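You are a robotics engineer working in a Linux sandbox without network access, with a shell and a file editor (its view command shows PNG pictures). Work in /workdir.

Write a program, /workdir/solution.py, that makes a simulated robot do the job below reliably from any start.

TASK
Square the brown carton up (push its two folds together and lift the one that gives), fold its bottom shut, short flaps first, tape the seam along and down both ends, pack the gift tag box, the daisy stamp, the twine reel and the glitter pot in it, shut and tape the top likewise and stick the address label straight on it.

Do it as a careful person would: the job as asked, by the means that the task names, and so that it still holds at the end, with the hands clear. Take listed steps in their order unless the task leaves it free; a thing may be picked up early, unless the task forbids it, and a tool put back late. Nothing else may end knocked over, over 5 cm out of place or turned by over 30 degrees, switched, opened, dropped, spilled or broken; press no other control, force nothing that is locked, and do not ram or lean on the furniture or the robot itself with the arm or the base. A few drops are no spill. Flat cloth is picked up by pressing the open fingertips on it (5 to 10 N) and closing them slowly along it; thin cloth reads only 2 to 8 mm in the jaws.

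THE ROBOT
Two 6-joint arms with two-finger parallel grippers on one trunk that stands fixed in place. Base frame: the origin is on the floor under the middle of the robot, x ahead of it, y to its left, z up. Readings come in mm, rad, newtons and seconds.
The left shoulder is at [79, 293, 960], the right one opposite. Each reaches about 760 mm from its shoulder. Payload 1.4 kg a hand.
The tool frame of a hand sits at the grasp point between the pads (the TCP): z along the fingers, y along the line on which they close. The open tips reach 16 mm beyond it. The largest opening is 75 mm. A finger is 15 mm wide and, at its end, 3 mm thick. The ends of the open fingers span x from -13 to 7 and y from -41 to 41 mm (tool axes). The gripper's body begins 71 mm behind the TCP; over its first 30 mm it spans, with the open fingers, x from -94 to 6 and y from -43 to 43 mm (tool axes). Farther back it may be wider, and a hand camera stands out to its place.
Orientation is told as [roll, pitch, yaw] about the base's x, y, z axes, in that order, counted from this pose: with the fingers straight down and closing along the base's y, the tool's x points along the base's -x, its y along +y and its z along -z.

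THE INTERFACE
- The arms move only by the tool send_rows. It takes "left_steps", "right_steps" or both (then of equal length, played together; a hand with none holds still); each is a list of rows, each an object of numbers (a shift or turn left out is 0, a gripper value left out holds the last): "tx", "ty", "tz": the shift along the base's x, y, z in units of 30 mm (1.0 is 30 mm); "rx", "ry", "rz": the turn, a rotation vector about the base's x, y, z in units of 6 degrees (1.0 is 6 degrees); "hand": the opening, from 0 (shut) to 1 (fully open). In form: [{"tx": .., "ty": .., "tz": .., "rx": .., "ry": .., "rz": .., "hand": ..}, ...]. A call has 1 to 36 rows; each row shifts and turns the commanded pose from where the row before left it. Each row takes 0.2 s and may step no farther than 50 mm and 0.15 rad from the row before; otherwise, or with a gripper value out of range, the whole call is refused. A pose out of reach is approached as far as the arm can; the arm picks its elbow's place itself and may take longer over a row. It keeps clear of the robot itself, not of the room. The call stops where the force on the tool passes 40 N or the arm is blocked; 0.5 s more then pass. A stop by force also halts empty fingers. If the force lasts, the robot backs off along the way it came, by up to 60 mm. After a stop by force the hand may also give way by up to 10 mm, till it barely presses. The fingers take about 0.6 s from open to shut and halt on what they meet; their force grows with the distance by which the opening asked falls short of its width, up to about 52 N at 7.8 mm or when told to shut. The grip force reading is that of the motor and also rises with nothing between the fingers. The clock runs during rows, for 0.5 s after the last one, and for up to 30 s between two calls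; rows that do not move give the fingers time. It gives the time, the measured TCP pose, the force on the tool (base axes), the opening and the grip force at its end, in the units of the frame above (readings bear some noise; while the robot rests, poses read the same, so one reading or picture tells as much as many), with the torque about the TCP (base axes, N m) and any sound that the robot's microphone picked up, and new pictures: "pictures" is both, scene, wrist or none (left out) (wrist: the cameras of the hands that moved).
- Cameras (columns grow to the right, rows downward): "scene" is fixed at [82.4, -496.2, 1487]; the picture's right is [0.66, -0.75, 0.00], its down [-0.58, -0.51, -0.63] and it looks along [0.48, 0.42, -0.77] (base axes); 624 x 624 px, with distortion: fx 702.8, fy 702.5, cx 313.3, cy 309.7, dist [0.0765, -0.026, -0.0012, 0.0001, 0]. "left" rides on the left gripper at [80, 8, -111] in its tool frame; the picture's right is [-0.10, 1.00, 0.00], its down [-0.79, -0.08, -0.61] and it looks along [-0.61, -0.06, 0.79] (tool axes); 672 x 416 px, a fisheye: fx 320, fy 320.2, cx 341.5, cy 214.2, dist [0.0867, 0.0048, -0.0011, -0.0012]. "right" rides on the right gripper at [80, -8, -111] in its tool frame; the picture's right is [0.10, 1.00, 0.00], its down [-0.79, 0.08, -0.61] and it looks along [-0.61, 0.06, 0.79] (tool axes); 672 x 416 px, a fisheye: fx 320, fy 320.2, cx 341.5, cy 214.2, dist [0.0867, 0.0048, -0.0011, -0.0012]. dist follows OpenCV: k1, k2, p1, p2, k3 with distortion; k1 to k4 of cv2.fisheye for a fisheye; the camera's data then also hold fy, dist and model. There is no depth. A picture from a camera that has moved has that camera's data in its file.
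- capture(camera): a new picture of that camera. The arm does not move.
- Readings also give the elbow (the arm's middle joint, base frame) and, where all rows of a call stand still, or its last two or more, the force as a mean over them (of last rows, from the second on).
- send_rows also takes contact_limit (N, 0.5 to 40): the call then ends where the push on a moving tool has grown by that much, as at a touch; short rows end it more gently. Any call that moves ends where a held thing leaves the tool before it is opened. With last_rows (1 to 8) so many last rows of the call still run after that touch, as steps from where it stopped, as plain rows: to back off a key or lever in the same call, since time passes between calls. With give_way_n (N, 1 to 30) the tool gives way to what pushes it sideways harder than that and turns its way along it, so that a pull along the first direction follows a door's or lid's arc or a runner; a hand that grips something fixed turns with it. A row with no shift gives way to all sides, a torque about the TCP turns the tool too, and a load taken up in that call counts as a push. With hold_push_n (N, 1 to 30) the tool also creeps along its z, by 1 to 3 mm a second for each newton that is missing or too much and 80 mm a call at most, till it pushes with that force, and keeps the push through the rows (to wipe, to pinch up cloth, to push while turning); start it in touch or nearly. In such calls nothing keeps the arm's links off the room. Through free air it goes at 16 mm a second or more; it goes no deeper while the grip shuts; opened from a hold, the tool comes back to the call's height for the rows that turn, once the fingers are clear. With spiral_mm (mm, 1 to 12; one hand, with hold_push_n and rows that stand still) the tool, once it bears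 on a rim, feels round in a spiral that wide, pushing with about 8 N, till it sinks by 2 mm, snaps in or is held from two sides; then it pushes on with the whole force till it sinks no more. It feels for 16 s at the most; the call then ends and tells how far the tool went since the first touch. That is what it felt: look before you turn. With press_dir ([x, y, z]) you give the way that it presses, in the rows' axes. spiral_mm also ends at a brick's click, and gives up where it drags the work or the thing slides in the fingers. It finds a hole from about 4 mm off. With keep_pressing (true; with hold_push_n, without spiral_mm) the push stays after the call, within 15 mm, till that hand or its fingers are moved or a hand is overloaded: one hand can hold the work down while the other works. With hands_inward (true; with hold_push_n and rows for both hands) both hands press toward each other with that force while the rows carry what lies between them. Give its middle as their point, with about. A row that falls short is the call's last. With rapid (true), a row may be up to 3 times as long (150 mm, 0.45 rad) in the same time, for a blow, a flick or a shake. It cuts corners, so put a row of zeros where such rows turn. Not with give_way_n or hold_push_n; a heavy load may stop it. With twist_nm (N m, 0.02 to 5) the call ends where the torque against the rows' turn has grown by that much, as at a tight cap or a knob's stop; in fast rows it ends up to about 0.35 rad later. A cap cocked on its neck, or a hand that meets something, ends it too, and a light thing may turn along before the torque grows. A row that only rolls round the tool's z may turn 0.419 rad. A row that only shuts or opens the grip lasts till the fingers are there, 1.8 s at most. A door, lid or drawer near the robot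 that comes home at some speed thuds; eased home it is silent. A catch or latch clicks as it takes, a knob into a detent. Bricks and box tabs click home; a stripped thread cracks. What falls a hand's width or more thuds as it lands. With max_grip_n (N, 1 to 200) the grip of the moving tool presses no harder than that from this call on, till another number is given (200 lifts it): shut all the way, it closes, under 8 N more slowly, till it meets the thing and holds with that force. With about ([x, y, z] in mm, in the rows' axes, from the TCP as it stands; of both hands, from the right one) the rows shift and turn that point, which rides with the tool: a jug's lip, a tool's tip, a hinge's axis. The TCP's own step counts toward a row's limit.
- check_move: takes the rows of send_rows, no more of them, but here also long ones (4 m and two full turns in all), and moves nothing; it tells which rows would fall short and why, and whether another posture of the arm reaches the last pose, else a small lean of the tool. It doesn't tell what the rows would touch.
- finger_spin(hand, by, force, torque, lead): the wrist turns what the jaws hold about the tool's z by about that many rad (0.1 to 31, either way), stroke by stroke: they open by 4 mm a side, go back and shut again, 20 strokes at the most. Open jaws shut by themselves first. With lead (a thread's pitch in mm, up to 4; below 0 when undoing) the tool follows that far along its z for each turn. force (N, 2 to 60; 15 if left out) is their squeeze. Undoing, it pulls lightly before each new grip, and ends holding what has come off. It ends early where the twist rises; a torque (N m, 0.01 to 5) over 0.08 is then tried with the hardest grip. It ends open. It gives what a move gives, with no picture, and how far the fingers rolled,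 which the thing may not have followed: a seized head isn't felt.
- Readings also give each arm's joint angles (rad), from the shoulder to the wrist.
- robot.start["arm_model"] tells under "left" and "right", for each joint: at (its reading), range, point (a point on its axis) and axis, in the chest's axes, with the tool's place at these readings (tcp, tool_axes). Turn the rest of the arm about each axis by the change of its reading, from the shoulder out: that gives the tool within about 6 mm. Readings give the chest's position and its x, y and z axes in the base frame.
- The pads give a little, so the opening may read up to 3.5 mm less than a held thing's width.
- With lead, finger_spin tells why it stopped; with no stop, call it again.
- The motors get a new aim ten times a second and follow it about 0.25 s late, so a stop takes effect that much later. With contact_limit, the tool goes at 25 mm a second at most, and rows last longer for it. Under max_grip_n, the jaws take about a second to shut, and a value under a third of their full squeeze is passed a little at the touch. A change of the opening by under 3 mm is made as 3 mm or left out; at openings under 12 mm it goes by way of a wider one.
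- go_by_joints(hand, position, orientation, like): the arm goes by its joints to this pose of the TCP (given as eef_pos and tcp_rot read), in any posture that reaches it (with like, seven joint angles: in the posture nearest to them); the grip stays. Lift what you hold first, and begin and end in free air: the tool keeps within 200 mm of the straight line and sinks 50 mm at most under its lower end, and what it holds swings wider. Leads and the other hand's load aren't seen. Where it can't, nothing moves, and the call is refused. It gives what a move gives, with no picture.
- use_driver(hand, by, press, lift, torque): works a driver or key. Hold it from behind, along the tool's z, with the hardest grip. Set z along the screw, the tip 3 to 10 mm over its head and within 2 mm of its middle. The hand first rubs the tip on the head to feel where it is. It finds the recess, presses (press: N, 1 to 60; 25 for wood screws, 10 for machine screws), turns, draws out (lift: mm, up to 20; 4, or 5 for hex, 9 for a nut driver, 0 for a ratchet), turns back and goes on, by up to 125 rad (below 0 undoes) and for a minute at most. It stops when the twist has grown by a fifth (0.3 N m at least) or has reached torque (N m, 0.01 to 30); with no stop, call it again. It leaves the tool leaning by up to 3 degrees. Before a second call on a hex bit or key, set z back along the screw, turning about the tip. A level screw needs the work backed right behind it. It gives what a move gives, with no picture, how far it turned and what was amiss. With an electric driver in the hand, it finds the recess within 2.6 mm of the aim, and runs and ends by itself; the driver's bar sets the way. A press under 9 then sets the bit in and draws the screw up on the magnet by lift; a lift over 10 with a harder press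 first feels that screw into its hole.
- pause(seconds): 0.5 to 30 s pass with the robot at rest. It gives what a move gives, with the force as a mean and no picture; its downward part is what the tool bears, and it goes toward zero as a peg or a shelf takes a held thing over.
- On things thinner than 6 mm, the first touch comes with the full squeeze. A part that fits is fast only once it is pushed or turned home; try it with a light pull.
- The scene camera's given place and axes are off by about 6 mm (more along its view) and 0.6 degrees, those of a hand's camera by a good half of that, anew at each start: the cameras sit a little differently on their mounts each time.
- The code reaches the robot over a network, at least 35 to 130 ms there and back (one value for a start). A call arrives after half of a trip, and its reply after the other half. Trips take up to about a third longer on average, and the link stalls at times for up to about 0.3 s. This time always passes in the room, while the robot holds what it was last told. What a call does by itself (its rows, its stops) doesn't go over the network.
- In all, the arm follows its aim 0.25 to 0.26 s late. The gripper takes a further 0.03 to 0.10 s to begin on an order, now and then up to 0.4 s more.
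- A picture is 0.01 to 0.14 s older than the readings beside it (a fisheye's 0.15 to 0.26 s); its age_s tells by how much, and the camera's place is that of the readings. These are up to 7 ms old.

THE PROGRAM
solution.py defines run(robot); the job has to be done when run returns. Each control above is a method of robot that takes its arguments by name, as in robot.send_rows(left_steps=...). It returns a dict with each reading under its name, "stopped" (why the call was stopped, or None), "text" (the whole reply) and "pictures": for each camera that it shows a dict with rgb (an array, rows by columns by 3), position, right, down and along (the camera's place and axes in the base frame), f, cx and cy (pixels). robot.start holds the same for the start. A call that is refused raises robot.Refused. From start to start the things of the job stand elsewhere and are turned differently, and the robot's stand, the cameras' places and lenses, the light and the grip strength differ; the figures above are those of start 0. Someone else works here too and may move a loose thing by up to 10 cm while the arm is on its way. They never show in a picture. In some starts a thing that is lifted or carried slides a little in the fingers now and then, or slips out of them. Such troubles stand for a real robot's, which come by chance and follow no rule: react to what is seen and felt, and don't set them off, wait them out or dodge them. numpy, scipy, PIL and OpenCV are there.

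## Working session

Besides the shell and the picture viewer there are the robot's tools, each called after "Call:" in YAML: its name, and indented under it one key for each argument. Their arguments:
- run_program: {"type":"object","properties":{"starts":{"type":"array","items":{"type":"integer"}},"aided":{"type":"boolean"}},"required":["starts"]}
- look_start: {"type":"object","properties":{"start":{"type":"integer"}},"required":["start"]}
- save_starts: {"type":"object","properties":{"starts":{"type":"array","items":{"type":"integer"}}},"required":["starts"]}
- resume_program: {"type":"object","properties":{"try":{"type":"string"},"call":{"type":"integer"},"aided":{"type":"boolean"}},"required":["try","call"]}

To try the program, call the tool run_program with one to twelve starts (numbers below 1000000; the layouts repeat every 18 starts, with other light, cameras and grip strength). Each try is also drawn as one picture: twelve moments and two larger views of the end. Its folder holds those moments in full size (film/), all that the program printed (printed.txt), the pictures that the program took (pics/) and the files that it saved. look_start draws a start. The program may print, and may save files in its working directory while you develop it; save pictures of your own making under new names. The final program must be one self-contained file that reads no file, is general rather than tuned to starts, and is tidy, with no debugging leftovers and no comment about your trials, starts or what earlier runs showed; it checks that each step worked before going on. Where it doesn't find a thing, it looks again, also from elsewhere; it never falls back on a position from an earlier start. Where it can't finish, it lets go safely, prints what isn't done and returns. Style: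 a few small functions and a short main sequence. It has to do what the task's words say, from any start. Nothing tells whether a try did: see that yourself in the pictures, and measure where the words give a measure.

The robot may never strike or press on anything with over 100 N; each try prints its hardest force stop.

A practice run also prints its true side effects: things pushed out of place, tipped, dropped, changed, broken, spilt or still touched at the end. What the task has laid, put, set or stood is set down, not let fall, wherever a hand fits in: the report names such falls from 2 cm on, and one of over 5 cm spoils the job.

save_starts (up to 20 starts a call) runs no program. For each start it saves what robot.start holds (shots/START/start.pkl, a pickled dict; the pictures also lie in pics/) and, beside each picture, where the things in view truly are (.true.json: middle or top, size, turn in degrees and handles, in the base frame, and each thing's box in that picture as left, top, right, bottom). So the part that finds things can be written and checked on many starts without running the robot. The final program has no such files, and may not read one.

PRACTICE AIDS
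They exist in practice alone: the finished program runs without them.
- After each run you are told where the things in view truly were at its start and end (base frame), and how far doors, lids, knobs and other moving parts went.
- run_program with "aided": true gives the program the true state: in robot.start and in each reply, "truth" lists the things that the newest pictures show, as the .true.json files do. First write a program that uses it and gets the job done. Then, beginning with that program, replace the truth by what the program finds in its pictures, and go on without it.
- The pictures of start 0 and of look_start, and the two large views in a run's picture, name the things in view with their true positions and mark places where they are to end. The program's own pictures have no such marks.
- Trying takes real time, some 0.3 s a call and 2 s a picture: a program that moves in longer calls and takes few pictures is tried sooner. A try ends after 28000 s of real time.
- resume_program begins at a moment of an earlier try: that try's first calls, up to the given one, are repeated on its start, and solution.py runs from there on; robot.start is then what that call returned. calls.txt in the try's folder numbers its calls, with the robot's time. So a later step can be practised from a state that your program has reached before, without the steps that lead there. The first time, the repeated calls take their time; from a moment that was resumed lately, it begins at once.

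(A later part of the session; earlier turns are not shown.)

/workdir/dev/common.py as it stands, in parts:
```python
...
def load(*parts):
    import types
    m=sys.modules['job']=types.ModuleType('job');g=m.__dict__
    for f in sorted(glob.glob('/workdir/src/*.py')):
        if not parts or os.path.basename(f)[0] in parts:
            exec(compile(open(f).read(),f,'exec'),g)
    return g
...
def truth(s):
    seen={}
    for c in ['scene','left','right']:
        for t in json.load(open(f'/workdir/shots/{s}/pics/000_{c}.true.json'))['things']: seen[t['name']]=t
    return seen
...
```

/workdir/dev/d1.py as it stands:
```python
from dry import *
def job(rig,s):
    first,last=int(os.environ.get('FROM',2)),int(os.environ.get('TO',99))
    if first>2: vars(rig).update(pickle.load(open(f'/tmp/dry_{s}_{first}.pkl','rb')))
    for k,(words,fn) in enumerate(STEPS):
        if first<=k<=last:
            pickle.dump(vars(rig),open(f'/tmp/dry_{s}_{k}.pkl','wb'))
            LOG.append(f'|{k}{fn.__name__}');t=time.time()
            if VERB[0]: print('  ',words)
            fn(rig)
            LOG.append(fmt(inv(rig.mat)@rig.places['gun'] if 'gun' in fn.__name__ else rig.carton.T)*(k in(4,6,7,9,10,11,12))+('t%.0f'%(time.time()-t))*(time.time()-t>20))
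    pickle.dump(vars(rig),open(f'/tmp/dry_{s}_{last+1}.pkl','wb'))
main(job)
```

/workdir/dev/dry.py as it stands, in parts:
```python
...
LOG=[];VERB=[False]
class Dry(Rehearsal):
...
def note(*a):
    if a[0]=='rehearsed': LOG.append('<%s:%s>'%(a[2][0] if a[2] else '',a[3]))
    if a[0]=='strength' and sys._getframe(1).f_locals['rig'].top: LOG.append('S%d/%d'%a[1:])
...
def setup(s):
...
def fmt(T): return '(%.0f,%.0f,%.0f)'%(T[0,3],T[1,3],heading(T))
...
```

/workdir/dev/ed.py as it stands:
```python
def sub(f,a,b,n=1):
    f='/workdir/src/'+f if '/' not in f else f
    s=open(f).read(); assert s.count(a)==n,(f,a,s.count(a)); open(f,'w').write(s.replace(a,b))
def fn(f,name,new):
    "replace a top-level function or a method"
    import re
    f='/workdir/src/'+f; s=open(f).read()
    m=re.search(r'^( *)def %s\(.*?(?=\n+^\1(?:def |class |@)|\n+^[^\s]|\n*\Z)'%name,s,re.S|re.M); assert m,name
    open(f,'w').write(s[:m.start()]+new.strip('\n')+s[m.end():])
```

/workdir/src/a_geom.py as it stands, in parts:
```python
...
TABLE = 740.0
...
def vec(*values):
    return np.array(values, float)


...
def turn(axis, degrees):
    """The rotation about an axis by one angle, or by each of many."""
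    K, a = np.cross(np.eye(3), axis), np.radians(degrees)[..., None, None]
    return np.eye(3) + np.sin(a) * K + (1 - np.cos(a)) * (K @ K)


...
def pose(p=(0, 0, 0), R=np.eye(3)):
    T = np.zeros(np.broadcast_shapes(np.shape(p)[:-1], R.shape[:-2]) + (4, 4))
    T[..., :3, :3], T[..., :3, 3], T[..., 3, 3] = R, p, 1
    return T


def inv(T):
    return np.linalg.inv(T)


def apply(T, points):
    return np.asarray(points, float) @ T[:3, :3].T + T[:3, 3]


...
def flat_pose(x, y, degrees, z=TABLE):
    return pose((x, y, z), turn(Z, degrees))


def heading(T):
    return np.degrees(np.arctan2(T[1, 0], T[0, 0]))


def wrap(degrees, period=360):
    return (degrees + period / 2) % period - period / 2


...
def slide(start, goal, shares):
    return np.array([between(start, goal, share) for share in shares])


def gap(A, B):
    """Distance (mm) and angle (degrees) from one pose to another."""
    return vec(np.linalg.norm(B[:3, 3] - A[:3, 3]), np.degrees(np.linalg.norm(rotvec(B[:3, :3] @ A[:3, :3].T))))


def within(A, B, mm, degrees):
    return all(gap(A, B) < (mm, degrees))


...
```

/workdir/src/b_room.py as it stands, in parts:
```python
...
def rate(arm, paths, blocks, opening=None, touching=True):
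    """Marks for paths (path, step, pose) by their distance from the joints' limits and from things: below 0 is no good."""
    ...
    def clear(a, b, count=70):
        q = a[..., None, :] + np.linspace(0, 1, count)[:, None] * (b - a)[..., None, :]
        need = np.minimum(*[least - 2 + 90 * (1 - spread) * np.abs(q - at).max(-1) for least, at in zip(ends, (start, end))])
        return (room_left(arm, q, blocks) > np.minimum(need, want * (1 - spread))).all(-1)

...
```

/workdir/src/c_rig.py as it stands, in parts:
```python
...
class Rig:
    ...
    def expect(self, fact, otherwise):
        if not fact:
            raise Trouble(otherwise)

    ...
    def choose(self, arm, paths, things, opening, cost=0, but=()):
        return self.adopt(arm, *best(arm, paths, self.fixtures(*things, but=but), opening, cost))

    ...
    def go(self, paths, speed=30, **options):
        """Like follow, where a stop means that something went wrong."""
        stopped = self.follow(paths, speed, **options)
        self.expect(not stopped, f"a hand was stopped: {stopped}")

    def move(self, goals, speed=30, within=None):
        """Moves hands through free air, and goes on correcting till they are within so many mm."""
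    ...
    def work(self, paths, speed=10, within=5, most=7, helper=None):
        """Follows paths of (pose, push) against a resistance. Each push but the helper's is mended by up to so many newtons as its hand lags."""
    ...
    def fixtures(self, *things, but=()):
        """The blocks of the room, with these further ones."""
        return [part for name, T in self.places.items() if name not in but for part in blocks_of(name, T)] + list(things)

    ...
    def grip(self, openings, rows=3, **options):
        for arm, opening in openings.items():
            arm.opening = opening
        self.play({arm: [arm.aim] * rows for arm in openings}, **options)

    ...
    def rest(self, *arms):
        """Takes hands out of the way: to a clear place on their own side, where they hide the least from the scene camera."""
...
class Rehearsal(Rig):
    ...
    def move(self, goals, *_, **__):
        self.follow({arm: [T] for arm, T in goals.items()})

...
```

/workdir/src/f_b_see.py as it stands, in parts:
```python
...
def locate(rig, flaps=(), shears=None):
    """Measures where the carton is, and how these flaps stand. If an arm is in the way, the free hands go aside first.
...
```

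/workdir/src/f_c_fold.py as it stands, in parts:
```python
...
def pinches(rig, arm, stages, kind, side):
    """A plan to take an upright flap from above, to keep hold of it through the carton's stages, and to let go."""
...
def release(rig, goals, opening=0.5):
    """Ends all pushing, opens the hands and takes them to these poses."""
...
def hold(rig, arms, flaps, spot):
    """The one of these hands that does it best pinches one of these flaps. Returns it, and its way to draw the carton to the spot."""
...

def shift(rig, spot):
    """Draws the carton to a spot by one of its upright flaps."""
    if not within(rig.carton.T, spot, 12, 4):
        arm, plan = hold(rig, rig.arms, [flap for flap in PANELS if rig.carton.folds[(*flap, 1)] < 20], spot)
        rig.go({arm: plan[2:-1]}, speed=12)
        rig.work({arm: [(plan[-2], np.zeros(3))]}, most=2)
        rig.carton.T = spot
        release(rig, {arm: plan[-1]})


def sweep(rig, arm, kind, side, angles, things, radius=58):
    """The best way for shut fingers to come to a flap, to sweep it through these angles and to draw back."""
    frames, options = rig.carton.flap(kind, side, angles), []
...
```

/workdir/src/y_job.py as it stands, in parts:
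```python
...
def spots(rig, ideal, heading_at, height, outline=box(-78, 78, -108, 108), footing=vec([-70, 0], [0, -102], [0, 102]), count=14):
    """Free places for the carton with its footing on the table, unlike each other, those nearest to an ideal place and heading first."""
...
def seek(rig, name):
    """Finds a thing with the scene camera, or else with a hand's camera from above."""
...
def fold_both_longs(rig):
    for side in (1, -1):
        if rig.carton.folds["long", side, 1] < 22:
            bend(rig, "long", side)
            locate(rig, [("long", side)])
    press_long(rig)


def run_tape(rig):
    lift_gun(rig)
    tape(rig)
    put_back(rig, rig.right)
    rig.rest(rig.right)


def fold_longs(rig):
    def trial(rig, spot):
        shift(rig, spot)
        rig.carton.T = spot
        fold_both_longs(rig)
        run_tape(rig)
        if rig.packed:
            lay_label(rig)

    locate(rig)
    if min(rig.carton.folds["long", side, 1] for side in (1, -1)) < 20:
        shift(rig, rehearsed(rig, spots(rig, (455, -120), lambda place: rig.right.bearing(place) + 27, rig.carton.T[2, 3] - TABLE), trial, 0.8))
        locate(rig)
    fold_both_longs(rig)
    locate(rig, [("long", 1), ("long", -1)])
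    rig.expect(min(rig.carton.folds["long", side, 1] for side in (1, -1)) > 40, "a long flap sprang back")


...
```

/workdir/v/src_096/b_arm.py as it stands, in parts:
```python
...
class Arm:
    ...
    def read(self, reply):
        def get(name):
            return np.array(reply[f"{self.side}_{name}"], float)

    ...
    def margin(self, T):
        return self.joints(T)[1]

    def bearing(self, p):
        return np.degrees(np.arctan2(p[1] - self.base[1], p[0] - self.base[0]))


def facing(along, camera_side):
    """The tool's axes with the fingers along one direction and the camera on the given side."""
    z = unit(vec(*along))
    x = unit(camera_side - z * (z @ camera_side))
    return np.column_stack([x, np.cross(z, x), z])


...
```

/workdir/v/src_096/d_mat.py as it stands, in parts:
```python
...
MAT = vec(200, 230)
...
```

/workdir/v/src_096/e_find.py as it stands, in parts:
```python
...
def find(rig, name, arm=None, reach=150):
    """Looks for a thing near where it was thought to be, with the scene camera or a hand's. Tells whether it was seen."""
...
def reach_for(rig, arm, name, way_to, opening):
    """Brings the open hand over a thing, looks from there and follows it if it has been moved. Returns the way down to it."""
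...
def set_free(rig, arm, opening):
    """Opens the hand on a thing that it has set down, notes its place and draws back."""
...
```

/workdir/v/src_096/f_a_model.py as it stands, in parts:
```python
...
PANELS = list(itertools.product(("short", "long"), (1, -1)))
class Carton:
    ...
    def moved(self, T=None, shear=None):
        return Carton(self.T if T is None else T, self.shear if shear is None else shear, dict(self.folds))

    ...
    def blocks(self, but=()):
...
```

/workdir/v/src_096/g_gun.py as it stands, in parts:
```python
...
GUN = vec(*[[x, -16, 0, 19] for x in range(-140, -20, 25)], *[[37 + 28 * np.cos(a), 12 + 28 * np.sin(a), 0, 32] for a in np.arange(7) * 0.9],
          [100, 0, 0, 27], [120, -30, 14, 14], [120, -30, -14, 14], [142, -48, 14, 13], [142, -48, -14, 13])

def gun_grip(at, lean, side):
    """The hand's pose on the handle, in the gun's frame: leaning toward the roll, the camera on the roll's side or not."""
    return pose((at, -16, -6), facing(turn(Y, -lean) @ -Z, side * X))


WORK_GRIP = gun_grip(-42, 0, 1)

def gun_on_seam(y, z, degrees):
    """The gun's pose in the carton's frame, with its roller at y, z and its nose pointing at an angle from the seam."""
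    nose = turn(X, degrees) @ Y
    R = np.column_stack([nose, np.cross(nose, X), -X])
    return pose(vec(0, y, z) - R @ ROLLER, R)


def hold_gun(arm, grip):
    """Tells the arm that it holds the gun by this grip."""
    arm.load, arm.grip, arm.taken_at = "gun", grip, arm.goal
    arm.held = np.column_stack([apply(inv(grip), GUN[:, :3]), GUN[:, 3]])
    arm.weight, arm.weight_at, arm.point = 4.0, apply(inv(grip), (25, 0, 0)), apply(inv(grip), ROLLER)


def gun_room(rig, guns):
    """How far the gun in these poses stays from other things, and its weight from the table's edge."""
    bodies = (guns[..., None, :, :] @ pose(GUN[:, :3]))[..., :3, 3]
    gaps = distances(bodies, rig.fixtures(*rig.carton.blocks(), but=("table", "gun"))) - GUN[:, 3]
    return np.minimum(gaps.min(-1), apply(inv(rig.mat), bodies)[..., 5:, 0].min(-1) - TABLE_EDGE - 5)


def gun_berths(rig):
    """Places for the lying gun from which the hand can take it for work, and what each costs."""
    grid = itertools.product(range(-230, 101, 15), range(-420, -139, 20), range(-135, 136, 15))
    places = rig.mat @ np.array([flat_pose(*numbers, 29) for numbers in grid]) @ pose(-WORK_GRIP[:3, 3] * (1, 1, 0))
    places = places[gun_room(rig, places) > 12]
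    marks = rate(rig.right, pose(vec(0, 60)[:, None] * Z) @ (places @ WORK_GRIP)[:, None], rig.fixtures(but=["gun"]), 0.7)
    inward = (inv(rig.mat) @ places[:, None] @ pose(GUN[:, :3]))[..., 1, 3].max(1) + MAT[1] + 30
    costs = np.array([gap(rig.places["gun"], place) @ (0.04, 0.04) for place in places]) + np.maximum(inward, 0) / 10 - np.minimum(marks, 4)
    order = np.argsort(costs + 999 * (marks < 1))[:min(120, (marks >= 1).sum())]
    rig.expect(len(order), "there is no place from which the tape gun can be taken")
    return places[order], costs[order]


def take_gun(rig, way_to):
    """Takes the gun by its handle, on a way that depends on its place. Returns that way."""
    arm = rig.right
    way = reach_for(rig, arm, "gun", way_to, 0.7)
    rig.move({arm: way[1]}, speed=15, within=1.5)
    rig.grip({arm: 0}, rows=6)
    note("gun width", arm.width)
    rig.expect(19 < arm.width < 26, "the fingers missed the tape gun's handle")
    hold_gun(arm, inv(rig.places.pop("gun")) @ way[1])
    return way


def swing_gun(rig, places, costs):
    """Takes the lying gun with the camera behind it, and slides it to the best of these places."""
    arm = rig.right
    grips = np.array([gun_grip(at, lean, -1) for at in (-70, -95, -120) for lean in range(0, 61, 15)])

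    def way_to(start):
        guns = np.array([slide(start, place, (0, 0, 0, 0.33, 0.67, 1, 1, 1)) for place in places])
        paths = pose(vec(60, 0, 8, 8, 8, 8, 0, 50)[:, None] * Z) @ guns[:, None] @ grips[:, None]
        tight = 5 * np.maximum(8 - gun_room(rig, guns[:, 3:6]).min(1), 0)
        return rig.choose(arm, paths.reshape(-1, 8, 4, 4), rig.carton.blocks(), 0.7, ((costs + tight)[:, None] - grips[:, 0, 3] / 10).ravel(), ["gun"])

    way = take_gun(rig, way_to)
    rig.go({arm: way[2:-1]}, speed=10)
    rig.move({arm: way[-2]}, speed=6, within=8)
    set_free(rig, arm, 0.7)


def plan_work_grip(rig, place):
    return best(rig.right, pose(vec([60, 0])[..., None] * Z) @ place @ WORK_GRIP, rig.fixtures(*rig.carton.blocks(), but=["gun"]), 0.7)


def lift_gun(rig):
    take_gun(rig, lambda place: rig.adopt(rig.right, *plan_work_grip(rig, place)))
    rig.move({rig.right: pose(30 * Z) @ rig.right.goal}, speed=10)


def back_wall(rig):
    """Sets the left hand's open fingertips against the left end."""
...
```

```bash
cd /workdir/dev; cat > t2.py <<'E'
from dry import *
s=int(sys.argv[1])
rig0=setup(s);vars(rig0).update(pickle.load(open(f'/tmp/dry_{s}_6.pkl','rb')));mat=rig0.mat
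print(fmt(rig0.carton.T),fmt(inv(mat)@rig0.carton.T))
for h in (-75,-90,-105,-120):
  for x in (-245,-230,-215,-200):
    P=np.array([mat@flat_pose(x,y,h,29)@pose(-WORK_GRIP[:3,3]*(1,1,0)) for y in range(-240,1,30)])
    print(h,x,*[rate(rig0.right,pose(vec(0,up)[:,None]*Z)@(P@WORK_GRIP)[:,None],rig0.fixtures(but=['gun']),.7).round() for up in (30,60)])
def tr(f,rig):
    LOG.clear()
    try: f(rig)
    except Trouble as e: LOG.append('T')
    return ' '.join(LOG)
for up in (127,53):
 for h in (30,45,60,75):
  for mx in (-155,):
    for my in (-110,-20,70):
        rig=Dry(rig0,-999);rig.top=True;del rig.places['gun']
        spot=flat_pose(*apply(mat,(mx,my,0))[:2],h,TABLE+up);rig.carton.T=spot
        if up==53: rig.carton.folds.update({(k,s_,-1):90 for k,s_ in PANELS})
        rig.rest(*rig.arms)
        a=tr(fold_both_longs,rig)
        hold_gun(rig.right,WORK_GRIP);rig.right.goal=spot@gun_on_seam(-165,5,268)@WORK_GRIP
        print(up,fmt(spot),a,'|',tr(tape,rig),flush=True)
E
(OMP_NUM_THREADS=1 python3 t2.py 5 > /tmp/a5 &  OMP_NUM_THREADS=1 python3 t2.py 13 > /tmp/a13; wait); cat /tmp/a5; echo; cat /tmp/a13
```

```text
(475,152,-12) (-140,20,-56)
-75 -245 [-61. -57. -54.  -1.   2.   4.   5.   6.   6.] [-61. -57. -54.  -1.   2.   4.   5.   6.   5.]
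-75 -230 [-62. -57. -54.  -0.   2.   4.   4.   4.   4.] [-65. -59. -55.  -1.   2.   3.   3.   3.   3.]
-75 -215 [-70. -65. -60. -56. -54.  -2.  -1.  -1. -52.] [-73. -68. -63. -59. -57. -55. -54. -54. -55.]
-75 -200 [-79. -73. -69. -65. -62. -61. -60. -60. -61.] [-82. -76. -72. -68. -65. -64. -63. -63. -64.]
-90 -245 [-60. -54.   1.   3.   4.   5.   5.   5.   5.] [-63. -57. -52.   1.   3.   4.   4.   4.   4.]
-90 -230 [-68. -63. -58. -54.  -1.   0.   1.   1.  -0.] [-71. -66. -61. -57. -54. -53.  -2. -52. -53.]
-90 -215 [-77. -71. -67. -63. -60. -58. -58. -58. -59.] [-79. -74. -69. -66. -63. -61. -61. -61. -62.]
-90 -200 [-85. -80. -75. -72. -69. -67. -67. -67. -68.] [-88. -82. -78. -75. -72. -70. -69. -70. -71.]
-105 -245 [-66. -61. -56. -52.   1.   2.   3.   2.   2.] [-69. -64. -59. -55. -52.  -1.   0.   0.  -1.]
-105 -230 [-75. -69. -65. -61. -58. -56. -56. -56. -57.] [-78. -72. -68. -64. -61. -59. -59. -59. -60.]
-105 -215 [-83. -78. -73. -70. -67. -65. -64. -65. -66.] [-86. -81. -76. -73. -70. -68. -67. -68. -69.]
-105 -200 [-92. -86. -82. -78. -76. -74. -73. -74. -75.] [-94. -89. -85. -81. -79. -77. -76. -76. -78.]
-120 -245 [-73. -68. -63. -59. -56. -54. -53. -53. -54.] [-76. -70. -66. -62. -59. -57. -56. -56. -57.]
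-120 -230 [-82. -76. -71. -68. -65. -63. -62. -62. -63.] [-84. -79. -74. -71. -68. -66. -65. -65. -66.]
-120 -215 [-90. -85. -80. -76. -74. -72. -71. -71. -72.] [-93. -87. -83. -79. -76. -75. -74. -74. -75.]
-120 -200 [-99. -93. -89. -85. -82. -81. -80. -80. -81.] [-101.  -96.  -91.  -88.  -85.  -83.  -83.  -83.  -84.]
127 (556,49,30) l7 l6 l-170! r7 | l6 r12 l7 r13 r11 l-39! r9 r9 r11 r11
127 (493,113,30) l6 l5 l-162! r7 | l5 r12 l7 r13 r9 l-39! r1 r3 r9 r10
127 (429,177,30) l6 l3 l-204! r7 | l5 r12 l7 r13 r-52! l-40! r-76! r-74! r-0! r5 NOWAYl!
127 (556,49,45) l7 l5 l-110! r7 | l6 r11 l7 r11 r12 l-19! r12 r11 r12 r12
127 (493,113,45) l6 l4 l-138! r7 | l4 r12 l7 r12 r12 l-21! r11 r12 r12 r12
127 (429,177,45) l0 l-1! l-169! r7 | l4 r12 l7 r13 r11 l-30! r8 r9 r11 r11
127 (556,49,60) l7 l5 l-12! r7 | l5 r7 l6 r8 r12 l5 r12 r11 r12 r12
127 (493,113,60) l4 l4 l-47! r7 | l4 r11 l7 r11 r12 l4 r12 r11 r12 r12
127 (429,177,60) l-8! l-10! l-122! r7 | l4 r12 l7 r12 r12 l-15! r12 r11 r12 r12
127 (556,49,75) l7 l5 l6 r6 | l5 r-67! l6 r-63! r11 l6 r12 r11 r11 r12
127 (493,113,75) l5 l4 l7 r7 | l2 r4 l7 r5 r12 l6 r12 r11 r12 r12
127 (429,177,75) l-11! l-10! l-3! r7 | l4 r9 l7 r9 r12 l5 r12 r11 r12 r12
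53 (556,49,30) l5 l5 l-171! r7 | l6 r10 l7 r12 r11 l-27! r10 r10 r10 r11
53 (493,113,30) l3 l4 l-216! r7 | l6 r9 l7 r12 r10 l-30! r6 r6 r9 r11
53 (429,177,30) l6 l3 l-204! r7 | l6 r9 l7 r12 r6 l-34! r-67! r-67! r5 r8
53 (556,49,45) l3 l4 l-101! r7 | l5 r10 l7 r12 r11 l-6! r11 r9 r10 r10
53 (493,113,45) l0 l-1! l-135! r7 | l5 r10 l7 r12 r12 l2 r11 r9 r10 r11
53 (429,177,45) l-15! l-10! l-166! r7 | l4 r10 l7 r12 r11 l-27! r9 r7 r10 r10
53 (556,49,60) l3 l2 l-10! r7 | l6 r9 l7 r10 r11 l6 r10 r8 r9 r10
53 (493,113,60) l0 l-1! l-45! r7 | l3 r10 l7 r12 r11 l6 r10 r8 r9 r10
53 (429,177,60) l-14! l-10! l-123! r7 | l-15! r10 l7 r12 r11 l-15! r9 r5 r10 r10
53 (556,49,75) r5 r4 l7 r6 | l6 r-59! l7 r1 r11 l4 r9 r6 r8 r10
53 (493,113,75) l3 l-10! l7 r7 | l1 r7 l7 r9 r11 l6 r9 r7 r9 r10
53 (429,177,75) l-14! l-10! l1 r7 | l-47! r9 l7 r11 r11 l1 r9 r5 r9 r10

(404,145,-16) (-140,60,-62)
-75 -245 [-63. -59. -56.  -2.   2.   4.   5.   6.   6.] [-63. -59. -56.  -2.   2.   4.   5.   6.   6.]
-75 -230 [-62. -59. -55.  -2.   2.   4.   5.   6.   6.] [-62. -59. -55.  -2.   2.   4.   5.   6.   6.]
-75 -215 [-62. -58. -55.  -1.   2.   4.   5.   6.   6.] [-62. -58. -55.  -1.   2.   4.   5.   6.   6.]
-75 -200 [-61. -58. -54.  -1.   2.   4.   5.   6.   6.] [-61. -58. -54.  -1.   2.   4.   5.   6.   6.]
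-90 -245 [3. 4. 5. 6. 6. 7. 7. 7. 8.] [3. 4. 5. 6. 6. 7. 7. 7. 7.]
-90 -230 [3. 4. 5. 6. 6. 7. 7. 7. 7.] [3. 4. 5. 6. 6. 7. 7. 7. 7.]
-90 -215 [3. 4. 5. 6. 7. 7. 7. 7. 7.] [1. 4. 5. 6. 7. 7. 7. 7. 7.]
-90 -200 [-54.   1.   4.   5.   6.   6.   6.   6.   6.] [-57.  -1.   3.   4.   5.   5.   6.   6.   5.]
-105 -245 [6. 7. 7. 7. 8. 8. 8. 8. 8.] [5. 6. 7. 7. 7. 7. 7. 7. 7.]
-105 -230 [4. 5. 6. 7. 7. 7. 7. 7. 7.] [2. 5. 6. 6. 7. 7. 7. 7. 7.]
-105 -215 [-52.   3.   5.   6.   6.   6.   6.   6.   6.] [-55.   0.   3.   5.   5.   6.   6.   6.   6.]
-105 -200 [-61. -55.  -0.   3.   4.   5.   5.   5.   4.] [-64. -58. -53.   1.   3.   3.   4.   4.   3.]
-120 -245 [4. 6. 7. 7. 7. 7. 7. 7. 7.] [3. 5. 6. 7. 7. 7. 7. 7. 7.]
-120 -230 [-1.  3.  5.  6.  6.  7.  7.  7.  7.] [-54.   2.   4.   5.   6.   6.   6.   6.   6.]
-120 -215 [-59. -53.   1.   4.   5.   5.   5.   5.   5.] [-62. -56.  -1.   2.   4.   4.   5.   5.   4.]
-120 -200 [-68. -62. -57. -53.   0.   2.   2.   2.   2.] [-70. -65. -60. -56. -53.  -1.  -0.  -0.  -1.]
127 (514,14,30) l7 l6 l-159! r7 | l6 r12 l7 r13 r12 l-34! r12 r12 r12 r12
127 (450,78,30) l6 l4 l-217! r7 | l5 r12 l7 r13 r12 l-24! r10 r10 r11 r12
127 (386,141,30) l4 l-1! l-203! r7 | l5 r12 l7 r13 r9 l-45! r-52! r-0! r9 r10
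127 (514,14,45) l7 l5 l-108! r7 | l5 r12 l7 r12 r12 l-5! r12 r11 r12 r12
127 (450,78,45) l3 l-0! l-102! r7 | l4 r12 l7 r13 r12 l-8! r12 r11 r12 r12
127 (386,141,45) l-15! l-10! l-148! r7 | l4 r12 l7 r13 r12 l-37! r11 r10 r11 r12
127 (514,14,60) l7 l5 l4 r7 | l5 r11 l7 r11 r12 l5 r12 r11 r11 r12
127 (450,78,60) l3 l-1! l-55! r7 | l4 r12 l7 r12 r12 l6 r12 r11 r12 r12
127 (386,141,60) l-15! l-10! l-41! r7 | l4 r12 l7 r13 r12 l-14! r12 r10 r11 r12
127 (514,14,75) l7 l5 l7 r7 | l6 r6 l7 r7 r11 l5 r11 r10 r11 r12
127 (450,78,75) l3 l-1! l7 r7 | l4 r10 l7 r11 r12 l4 r11 r11 r11 r12
127 (386,141,75) l-10! l-10! l6 r7 | l4 r11 l7 r12 r12 l4 r12 r9 r11 r11
53 (514,14,30) l3 l5 l-150! r7 | l6 r9 l7 r12 r11 l-20! r11 r10 r10 r10
53 (450,78,30) l1 l1 l-213! r7 | l5 r9 l7 r11 r11 l-13! r10 r9 r10 r11
53 (386,141,30) l0 l-10! l-202! r7 | l5 r9 l7 r11 r10 l-47! r4 r2 r7 r7 NOWAYl!
53 (514,14,45) l3 l2 l-83! r7 | l5 r10 l7 r12 r11 l4 r10 r8 r9 r10
53 (450,78,45) l-8! l-1! l-108! r7 | l3 r9 l7 r12 r11 l5 r10 r9 r9 r10
53 (386,141,45) l-14! l-10! l-144! r7 | l-7! r9 l7 r12 r11 l-39! r-0! r-13! r4 r4
53 (514,14,60) l3 l-1! l4 r7 | l5 r10 l7 r11 r11 l6 r9 r6 r8 r9
53 (450,78,60) l-8! l-10! l-20! r7 | l1 r10 l7 r12 r11 l6 r9 r6 r9 r10
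53 (386,141,60) l-14! l-10! l-35! r7 | l-47! r10 l7 r12 r11 l-18! r-1! r-16! r5 r4
53 (514,14,75) r5 r2 l7 r7 | l6 r8 l7 r9 r11 l6 r9 r4 r8 r9
53 (450,78,75) l-3! l-10! l7 r7 | l-28! r9 l7 r11 r11 l6 r8 r4 r8 r9
53 (386,141,75) l-14! l-14! l7 r7 | l-47! r10 l7 r12 r11 l3 r4 r-6! r7 r7
```

```bash
cd /workdir/dev; cat > t2.py <<'E'
from dry import *
for s in (5,13,14):
    rig=setup(s);R=rig.right;g0=rig.places['gun']
    print(s,truth(s).get('blue tape gun'))
    for at in (-120,-138):
      for yaw in (0,-15):
        print(at,yaw,*[rate(R,np.array([[pose(up*Z)@g0@pose((at,-16,-6),turn(Z,yaw)@facing(turn(Y,-lean)@-Z,-X)) for up in (u,0)] for lean in range(30,66,5)]),rig.fixtures(but=['gun']),.7).round() for u in (0,35)])
E
python3 t2.py
```

```text
5 None
-120 0 [-113. -103.  -93.  -84.  -75.  -67.  -60.  -53.] [-115. -104.  -94.  -85.  -75.  -67.  -60.  -53.]
-120 -15 [-107.  -96.  -85.  -74.  -64.  -56.    2.    5.] [-109.  -97.  -86.  -75.  -65.  -56.    2.    5.]
-138 0 [-104.  -94.  -85.  -75.  -67.  -59.   -2.    3.] [-106.  -96.  -86.  -76.  -67.  -59.   -2.    3.]
-138 -15 [-98. -87. -76. -66. -56.   2.   5.   6.] [-100.  -89.  -77.  -67.  -56.    2.    5.    6.]
13 None
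-120 0 [-124. -114. -104.  -95.  -86.  -78.  -70.  -64.] [-125. -115. -105.  -96.  -86.  -78.  -70.  -64.]
-120 -15 [-118. -107.  -96.  -85.  -75.  -66.  -59.  -32.] [-120. -108.  -97.  -86.  -76.  -66.  -59.  -32.]
-138 0 [-115. -105.  -96.  -86.  -78.  -70.  -62.  -56.] [-117. -107.  -97.  -87.  -78.  -70.  -62.  -56.]
-138 -15 [-109.  -98.  -87.  -76.  -67.  -58.  -19.  -32.] [-111.  -99.  -88.  -77.  -67.  -58.  -19.  -32.]
14 None
-120 0 [-108.  -98.  -88.  -78.  -69.  -61.  -54.    2.] [-110. -100.  -89.  -79.  -70.  -61.  -54.    2.]
-120 -15 [-103.  -92.  -81.  -70.  -60.   -1.    4.    6.] [-105.  -93.  -82.  -71.  -60.   -1.    4.    6.]
-138 0 [-99. -89. -79. -70. -61. -52.   3.   5.] [-101.  -91.  -80.  -71.  -61.  -52.    3.    5.]
-138 -15 [-94. -83. -71. -61.  -1.   4.   6.   7.] [-96. -84. -73. -62.  -2.   4.   6.   7.]
```

```bash
cd /workdir; cat > /tmp/e.py <<'E'
import sys; sys.path.insert(0,'/workdir/dev')
from ed import *
fn('g_gun.py','gun_grip','''
def gun_grip(at, lean):
    """The hand's pose on the handle, in the gun's frame: leaning toward the roll, with the camera behind."""
    return pose((at, -16, -6 + lean / 5.5), facing(turn(Y, -lean) @ -Z, -X))
''')
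sub('g_gun.py','WORK_GRIP = gun_grip(-42, 0, 1)','WORK_GRIP = gun_grip(-42, 0) @ pose(R=turn(Z, 180))')
fn('g_gun.py','gun_berths','''
def gun_berths(rig):
    """Places for the lying gun from which the hand can take it for work, and what each costs."""
    grid = itertools.product(range(-245, 101, 15), range(-420, -59, 20), range(-135, 136, 15))
    places = rig.mat @ flat_pose(*vec(*grid).T, 29) @ pose(-WORK_GRIP[:3, 3] * (1, 1, 0))
    places = places[rig.right.margin(places @ WORK_GRIP) > 0.05]
    places = places[gun_room(rig, places) > 12]
    marks = rate(rig.right, pose(vec(0, 60)[:, None] * Z) @ (places @ WORK_GRIP)[:, None], rig.fixtures(*rig.carton.blocks(), but=["gun"]), 0.7)
    inward = (inv(rig.mat) @ places[:, None] @ pose(GUN[:, :3]))[..., 1, 3].max(1) + MAT[1] + 30
    costs = np.array([gap(rig.places["gun"], place) @ (0.04, 0.04) for place in places]) + np.maximum(inward, 0) / 10 - np.minimum(marks, 4)
    order = np.argsort(costs + 999 * (marks < 1.5))[:min(80, (marks >= 1.5).sum())]
    rig.expect(len(order), "there is no place from which the tape gun can be taken")
    return places[order], costs[order] - costs[order[0]]
''')
sub('a_geom.py','''    return pose((x, y, z), turn(Z, degrees))''','''    return pose(np.stack(np.broadcast_arrays(x, y, z), -1), turn(Z, degrees))''')
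fn('g_gun.py','take_gun','''
def take_gun(rig, way_to, opening, force=200):
    """Takes the gun by its handle, on a way that depends on its place. Returns that way."""
    arm = rig.right
    way = reach_for(rig, arm, "gun", way_to, opening)
    rig.move({arm: way[1]}, speed=15, within=1.5)
    rig.grip({arm: 0}, rows=7, max_grip_n=force)
    note("gun width", arm.width)
    rig.expect(19 < arm.width < (26 if force > 50 else 50), "the fingers missed the tape gun's handle")
    hold_gun(arm, inv(rig.places.pop("gun")) @ way[1])
    return way
''')
fn('g_gun.py','swing_gun','''
def swing_gun(rig, places, costs):
    """Takes the lying gun with the camera behind it, and slides it to the best of these places, or else to one on the way there.
    A handle at the end of the arm's reach is taken aslant and lightly, so that the gun can swing into line."""
    arm, shares = rig.right, vec(0, 0, 0, 0.33, 0.67, 1, 1, 1)
    options = vec(*itertools.product((-70, -95, -120), (0, 15, 30, 45), [0]), *itertools.product([-140], (45, 55), (0, -15, -30)))
    grips = np.array([gun_grip(at, lean) for at, lean, _ in options])[:, None]
    grips[..., :3, :3] = turn(Z, options[:, 2:] * (shares == 0)[0]) @ grips[..., :3, :3]
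    places = np.concatenate([places, rig.mat @ flat_pose(*vec(*itertools.product([-200], (-250, -310), (-30, -10))).T, 29)])
    costs = np.r_[costs, np.full(4, 40)]
    aslant = np.array([pose(grip[:3, 3], turn(Z, yaw * (shares == 0)) @ grip[:3, :3]) for yaw, grip in ((yaw, gun_grip(at, lean)) for at, lean, yaw in options)])

    def way_to(start):
        guns = np.array([slide(start, place, shares) for place in places])
        paths = pose(vec(60, 0, 8, 8, 8, 8, 0, 50)[:, None] * Z) @ guns[:, None] @ aslant
        tight = 5 * np.maximum(8 - gun_room(rig, guns[:, 3:6]).min(1), 0)
        return rig.choose(arm, paths.reshape(-1, 8, 4, 4), rig.carton.blocks(), 0.8, ((costs + tight)[:, None] - options @ (0.1, 0, 0.2)).ravel(), ["gun"])

    way = take_gun(rig, way_to, 0.8, 6)
    rig.go({arm: way[2:4]}, speed=10)
    rig.go({arm: way[4:-1]}, speed=10, max_grip_n=200)
    rig.move({arm: way[-2]}, speed=6, within=8)
    arm.grip = arm.grip @ pose(R=arm.grip[:3, :3].T @ turn(Z, -wrap(heading(arm.grip @ pose(R=turn(Z, 90))) + 90)) @ arm.grip[:3, :3])
    set_free(rig, arm, 0.8)
    rig.rest(arm)
    seek(rig, "gun")
''')
E
echo
```

```text
(no output)
```

```bash
cd /workdir; python3 - <<'E'
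s=open('/tmp/e.py').read()
s=s[:s.index("fn('g_gun.py','take_gun'")]
s+='''
fn('g_gun.py','take_gun',\'\'\'
def take_gun(rig, way_to):
    """Takes the gun by its handle, on a way that depends on its place. Returns that way.
    A handle that is met aslant is held lightly at first, so that the gun can swing into line."""
    arm = rig.right
    way = reach_for(rig, arm, "gun", way_to, 0.8)
    grip = inv(rig.places["gun"]) @ way[1]
    slant = np.degrees(np.arcsin(grip[0, 1]))
    rig.move({arm: way[1]}, speed=15, within=1.5)
    rig.grip({arm: 0}, rows=7, max_grip_n=6 if slant > 5 else 200)
    note("gun width", arm.width, slant)
    rig.expect(19 < arm.width < 26 + slant, "the fingers missed the tape gun's handle")
    del rig.places["gun"]
    hold_gun(arm, pose(grip[:3, 3], turn(Z, slant) @ grip[:3, :3]))
    return way
\'\'\')
fn('g_gun.py','swing_gun',\'\'\'
def swing_gun(rig, places, costs):
    """Takes the lying gun with the camera behind it, and slides it to the best of these places, or else to one on the way there."""
    arm, shares = rig.right, vec(0, 0, 0, 0.33, 0.67, 1, 1, 1)
    options = vec(*itertools.product((-70, -95, -120), (0, 15, 30, 45), [0]), *itertools.product([-140], (45, 55), (0, -15, -30)))
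    grips = np.array([gun_grip(at, lean, slant * (shares == 0)) for at, lean, slant in options])
    places = np.concatenate([places, rig.mat @ flat_pose(-190, vec(-250, -310, -250, -310), vec(-30, -30, -10, -10), 29)])
    costs = np.r_[costs, np.full(4, 40)]

    def way_to(start):
        guns = np.array([slide(start, place, shares) for place in places])
        paths = pose(vec(60, 0, 8, 8, 8, 8, 0, 50)[:, None] * Z) @ guns[:, None] @ grips
        tight = 5 * np.maximum(8 - gun_room(rig, guns[:, 3:6]).min(1), 0)
        return rig.choose(arm, paths.reshape(-1, 8, 4, 4), rig.carton.blocks(), 0.8, ((costs + tight)[:, None] - options @ (0.1, 0, 0.2)).ravel(), ["gun"])

    way = take_gun(rig, way_to)
    rig.go({arm: way[2:4]}, speed=10)
    rig.go({arm: way[4:-1]}, speed=10, max_grip_n=200)
    rig.move({arm: way[-2]}, speed=6, within=8)
    set_free(rig, arm, 0.8)
    rig.rest(arm)
    seek(rig, "gun")
\'\'\')
sub('g_gun.py','def gun_grip(at, lean):','def gun_grip(at, lean, slant=0):')
sub('g_gun.py','facing(turn(Y, -lean) @ -Z, -X))','turn(Z, slant) @ facing(turn(Y, -lean) @ -Z, -X))')
sub('g_gun.py','but=["gun"]), 0.7)','but=["gun"]), 0.8)',2)
fn('y_job.py','ready_gun',\'\'\'
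def ready_gun(rig):
    """Moves the lying gun till the hand can take it for work."""
    for _ in range(3):
        if plan_work_grip(rig, rig.places["gun"])[1] < 0:
            swing_gun(rig, *gun_berths(rig))
\'\'\')
fn('y_job.py','return_gun',\'\'\'
def return_gun(rig):
    offsets = vec(*itertools.product((0, -15, -28, 15), (0, -15, 15), (0, -10, -18, 10)))
    for _ in range(3):
        if not within(rig.places["gun"], rig.gun_home, 40, 24):
            swing_gun(rig, rig.gun_home @ flat_pose(*offsets.T, 0), np.abs(offsets).sum(1) / 5)
    rig.expect(within(rig.places["gun"], rig.gun_home, 40, 24), "the tape gun is not back in its place")
\'\'\')
sub('y_job.py',\'\'\'        fold_both_longs(rig)
        run_tape(rig)
\'\'\',\'\'\'        fold_both_longs(rig)
        ready_gun(rig)
        run_tape(rig)
\'\'\')
sub('y_job.py',' ("ready the tape gun", ready_gun),','')
sub('y_job.py','[rig.carton.T] * within(rig.carton.T, options[0], 80, 30) + options, trial))','[rig.carton.T] * within(rig.carton.T, options[0], 80, 30) + options, trial, 0.5))')
sub('e_find.py','find(rig, name, arm, 110) or find(rig, name)','(way[0] @ pose((80, 0, -111)))[2, 3] > TABLE + 130 and find(rig, name, arm, 110) or find(rig, name)')
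'''
open('/tmp/e.py','w').write(s)
E
python3 /tmp/e.py; cd dev; time FROM=6 TO=15 OMP_NUM_THREADS=1 python3 d1.py 5,13,14,4
```

```text
13 |6fold_longs TROUBLE there is no place where the hands can do the work cpu3
5 |6fold_longs TROUBLE there is no place where the hands can do the work cpu3
14 |6fold_longs TROUBLE there is no place where the hands can do the work cpu3
4 |6fold_longs <0:3.6> l12 l7 l4 l6 r7 (457,-120,51) |7tape_end r9 r4 l5 r10 l6 r11 r10 l5 r10 r9 r9 r10 (457,-120,51) |8turn_over <0:1.3> r3 l4 l1  |9pack_goods <6:1.0> r10 r4 l2 l4 r2 r3 l5 l5 r6 r1 l2 l8 r6 r1 l2 l8 r6 (436,-219,0)t28 |10fold_shorts <0:2.9> r10 r10 l3 l11 r4 (437,-130,4) |11fold_longs <1:1.7> l11 l5 l4 l5 r7 (477,-150,47) |12tape_end r4 l6 r9 l6 r11 r9 l5 r8 r2 r7 r7 (477,-150,47) |13stick_label l9 l5 r8 r7  |14return_gun r9  cpu61
real	1m4.662s
user	1m10.642s
sys	0m0.352s
```

```bash
cd /workdir/dev; FROM=6 TO=6 OMP_NUM_THREADS=1 python3 d1.py 5 v | grep -v "^$" | awk '{printf "%s ", $0; if ($0 ~ /pinches|hold/) printf ""; print ""}' | sed 's/ \+/ /g' | tr '\n' ';' | sed 's/(trial) either hold/\n&/g; s/(trial)//g' | cut -c1-400
```

```text
 fold the bottom's long flaps ; 
 either hold left -60.3 -59.4 ; 
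 either hold left -57.6 -56.8 ; 
 either hold left -57.6 -56.8 ; 
 either hold left -59.2 -58.5 ; 
 either hold left -60.3 -59.4 ; 
 either hold left -59.2 -58.5 ; 
 either hold left -56.4 -55.7 ; 
 either hold left -57.6 -56.8 ; 
 either hold left -57.6 -56.8 ; 
 either hold left -59.2 -58.5 ; 
 either hold left -57.6 -56.8 ; 
 either hold left -57.3 -56.7 ; 
 either hold left -57.3 -56.7 ; 
 either hold left -60.3 -59.4 ;5 |6fold_longs TROUBLE there is no place where the hands can do the work cpu3 ;
```

```bash
cd /workdir; cat > /tmp/e.py <<'E'
import sys; sys.path.insert(0,'/workdir/dev')
from ed import *
fn('f_c_fold.py','shift','''
def shift(rig, spot):
    """Draws the carton to a spot by one of its upright flaps, in two goes if it has to turn far."""
    for goal in slide(rig.carton.T, spot, [1] if within(rig.carton.T, spot, 999, 60) else [0.5, 1]):
        if not within(rig.carton.T, goal, 12, 4):
            arm, plan = hold(rig, rig.arms, [flap for flap in PANELS if rig.carton.folds[(*flap, 1)] < 20], goal)
            rig.go({arm: plan[2:-1]}, speed=12)
            rig.work({arm: [(plan[-2], np.zeros(3))]}, most=2)
            rig.carton.T = goal
            release(rig, {arm: plan[-1]})
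            locate(rig)
''')
sub('y_job.py','''trial, 0.5))
    locate(rig)
''','''trial, 0.5))
''')
sub('y_job.py','''trial, 0.8))
        locate(rig)
''','''trial, 0.8))
''')
sub('y_job.py','''        rig.carton.T = spot
        fold_both_longs''','''        fold_both_longs''')
sub('y_job.py','''def return_gun(rig):
''','''def return_gun(rig):
    seek(rig, "gun")
''')
E
python3 /tmp/e.py; cd dev; cat > vv.sh <<'E'
FROM=$2 TO=${3:-$2} OMP_NUM_THREADS=1 python3 d1.py $1 v | sed 's/ \+/ /g; s/(trial) //; s/^ //' | awk '{if ($3=="left"||$3=="right") printf "%s %s%s; ", ($1=="either"||$1=="choose")?$2:$1, substr($3,1,1), $5; else printf "%s; ", $0; if ($NF<-2.5 || $1=="NOWAY") print ""}' | cut -c1-${W:-500}
E
chmod +x vv.sh; ./vv.sh 5 6
```

```text
fold the bottom's long flaps; hold l-55.7; 
hold l-55.7; 
hold l-55.7; 
hold l-55.7; 
hold l-55.7; 
hold l-58.5; 
hold l-55.6; 
hold l-55.7; 
hold l-55.7; 
hold l-55.7; 
hold l-55.7; 
hold l-55.7; 
hold l-55.7; 
hold l-55.7; 
5 |6fold_longs TROUBLE there is no place where the hands can do the work cpu3; 
```

```bash
cd /workdir/dev; cat > t2.py <<'E'
from dry import *
s=int(sys.argv[1])
rig=setup(s);vars(rig).update(pickle.load(open(f'/tmp/dry_{s}_6.pkl','rb')));mat=rig.mat
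print(fmt(rig.carton.T),[fmt(T) for T in spots(rig, (455, -120), lambda place: rig.right.bearing(place) + 27, 127)])
for h in (-12,10,30,50,70):
  for p in ((475,152),(520,100),(560,50)):
    T=flat_pose(*p,h,TABLE+127);st=rig.carton.moved(np.array([T]*7))
    print(fmt(T),*['%s%d %.0f'%(a.side[0],side,pinches(rig,a,st,'long',side)[1]) for a in rig.arms for side in (1,-1)],sep='  ')
E
python3 t2.py 5
```

```text
(475,152,-12) ['(581,17,58)', '(552,45,62)', '(524,74,66)', '(588,52,61)', '(581,17,70)', '(581,17,46)', '(496,102,70)', '(560,81,64)', '(552,45,50)', '(552,45,74)', '(517,67,78)', '(531,109,68)', '(524,74,54)', '(623,59,60)']
(475,152,-12)  l1 -87  l-1 -54  r1 7  r-1 11
(520,100,-12)  l1 -108  l-1 -57  r1 2  r-1 11
(560,50,-12)  l1 -128  l-1 -61  r1 -58  r-1 11
(475,152,10)  l1 3  l-1 8  r1 -80  r-1 10
(520,100,10)  l1 4  l-1 9  r1 -100  r-1 8
(560,50,10)  l1 -57  l-1 10  r1 -121  r-1 5
(475,152,30)  l1 10  l-1 11  r1 -147  r-1 -66
(520,100,30)  l1 10  l-1 11  r1 -164  r-1 -79
(560,50,30)  l1 9  l-1 11  r1 -180  r-1 -97
(475,152,50)  l1 11  l-1 11  r1 -169  r-1 -83
(520,100,50)  l1 11  l-1 12  r1 -154  r-1 -66
(560,50,50)  l1 12  l-1 12  r1 -141  r-1 -2
(475,152,70)  l1 11  l-1 11  r1 -126  r-1 1
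(520,100,70)  l1 12  l-1 12  r1 -107  r-1 3
(560,50,70)  l1 12  l-1 12  r1 -91  r-1 4
```

```bash
cd /workdir; sed -i 's/else \[0.5, 1\])/else [0.3, 1])/' src/f_c_fold.py; cd dev; ./vv.sh 5 6; ./vv.sh 13 6
```

```text
fold the bottom's long flaps; hold r9.1; hold l9.5; bend l7.3; bend l5.5; sweep l-9.6; 
hold r9.1; hold l9.1; bend l7.0; bend l5.1; sweep l1.7; sweep r6.7; hold r9.1; hold l9.2; bend l6.2; bend l4.7; sweep l2.4; sweep r6.7; hold r8.4; hold l9.5; bend l7.2; bend l5.3; sweep l-15.9; 
hold r7.3; hold l9.7; bend l7.5; bend l5.6; sweep l5.9; sweep r6.4; hold l-58.5; 
hold r9.1; hold l9.2; bend l4.6; bend l3.7; sweep l3.7; sweep r6.5; hold r8.5; hold l9.5; bend l6.9; bend l5.1; sweep l-7.1; 
hold r10.0; hold l8.6; bend l6.9; bend l5.3; sweep l-105.9; 
hold r7.4; hold l9.8; bend l7.3; bend l5.1; sweep l6.3; sweep r6.5; hold r7.7; hold l9.9; bend l6.4; bend l4.9; sweep l6.9; sweep r6.5; hold r8.5; hold l9.5; bend l5.9; bend l4.5; sweep l-4.2; 
hold r10.0; hold l8.7; bend l6.5; bend l4.9; sweep l-51.6; 
hold r7.5; hold l9.3; bend l7.5; bend l6.1; sweep l-52.5; 
5 |6fold_longs TROUBLE there is no place where the hands can do the work cpu24; 
fold the bottom's long flaps; hold r10.3; hold l9.0; bend l7.2; bend l5.2; sweep l3.6; sweep r7.2; hold r10.3; hold l9.1; bend l6.8; bend l5.0; sweep l5.7; sweep r7.2; hold r10.3; hold l9.1; bend l5.7; bend l4.4; sweep l6.0; sweep r7.2; hold r10.2; hold l9.4; bend l7.1; bend l5.2; sweep l2.4; sweep r7.1; hold r9.7; hold l9.7; bend l7.5; bend l5.2; sweep l6.1; sweep r7.2; hold r10.6; hold l8.0; bend l7.1; bend l5.4; sweep l-52.8; 
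hold r10.2; hold l9.3; bend l6.4; bend l4.8; sweep l4.5; sweep r7.1; hold r9.7; hold l9.7; bend l6.9; bend l5.0; sweep l6.9; sweep r7.2; hold r10.6; hold l8.1; bend l6.7; bend l5.1; sweep l-35.2; 
hold r10.2; hold l9.1; bend l4.1; bend l-0.9; sweep l6.9; sweep r7.1; hold r10.1; hold l9.1; bend l7.3; bend l5.5; sweep l-10.7; 
hold r9.7; hold l9.8; bend l6.0; bend l2.6; sweep l6.9; sweep r7.1; hold r10.2; hold l8.9; bend l5.0; bend l4.0; sweep l6.1; sweep r7.2; hold r10.1; hold l9.1; bend l6.9; bend l5.1; sweep l-0.5; sweep r6.7; 13 |6fold_longs TROUBLE there is no place where the hands can do the work cpu28; 
```

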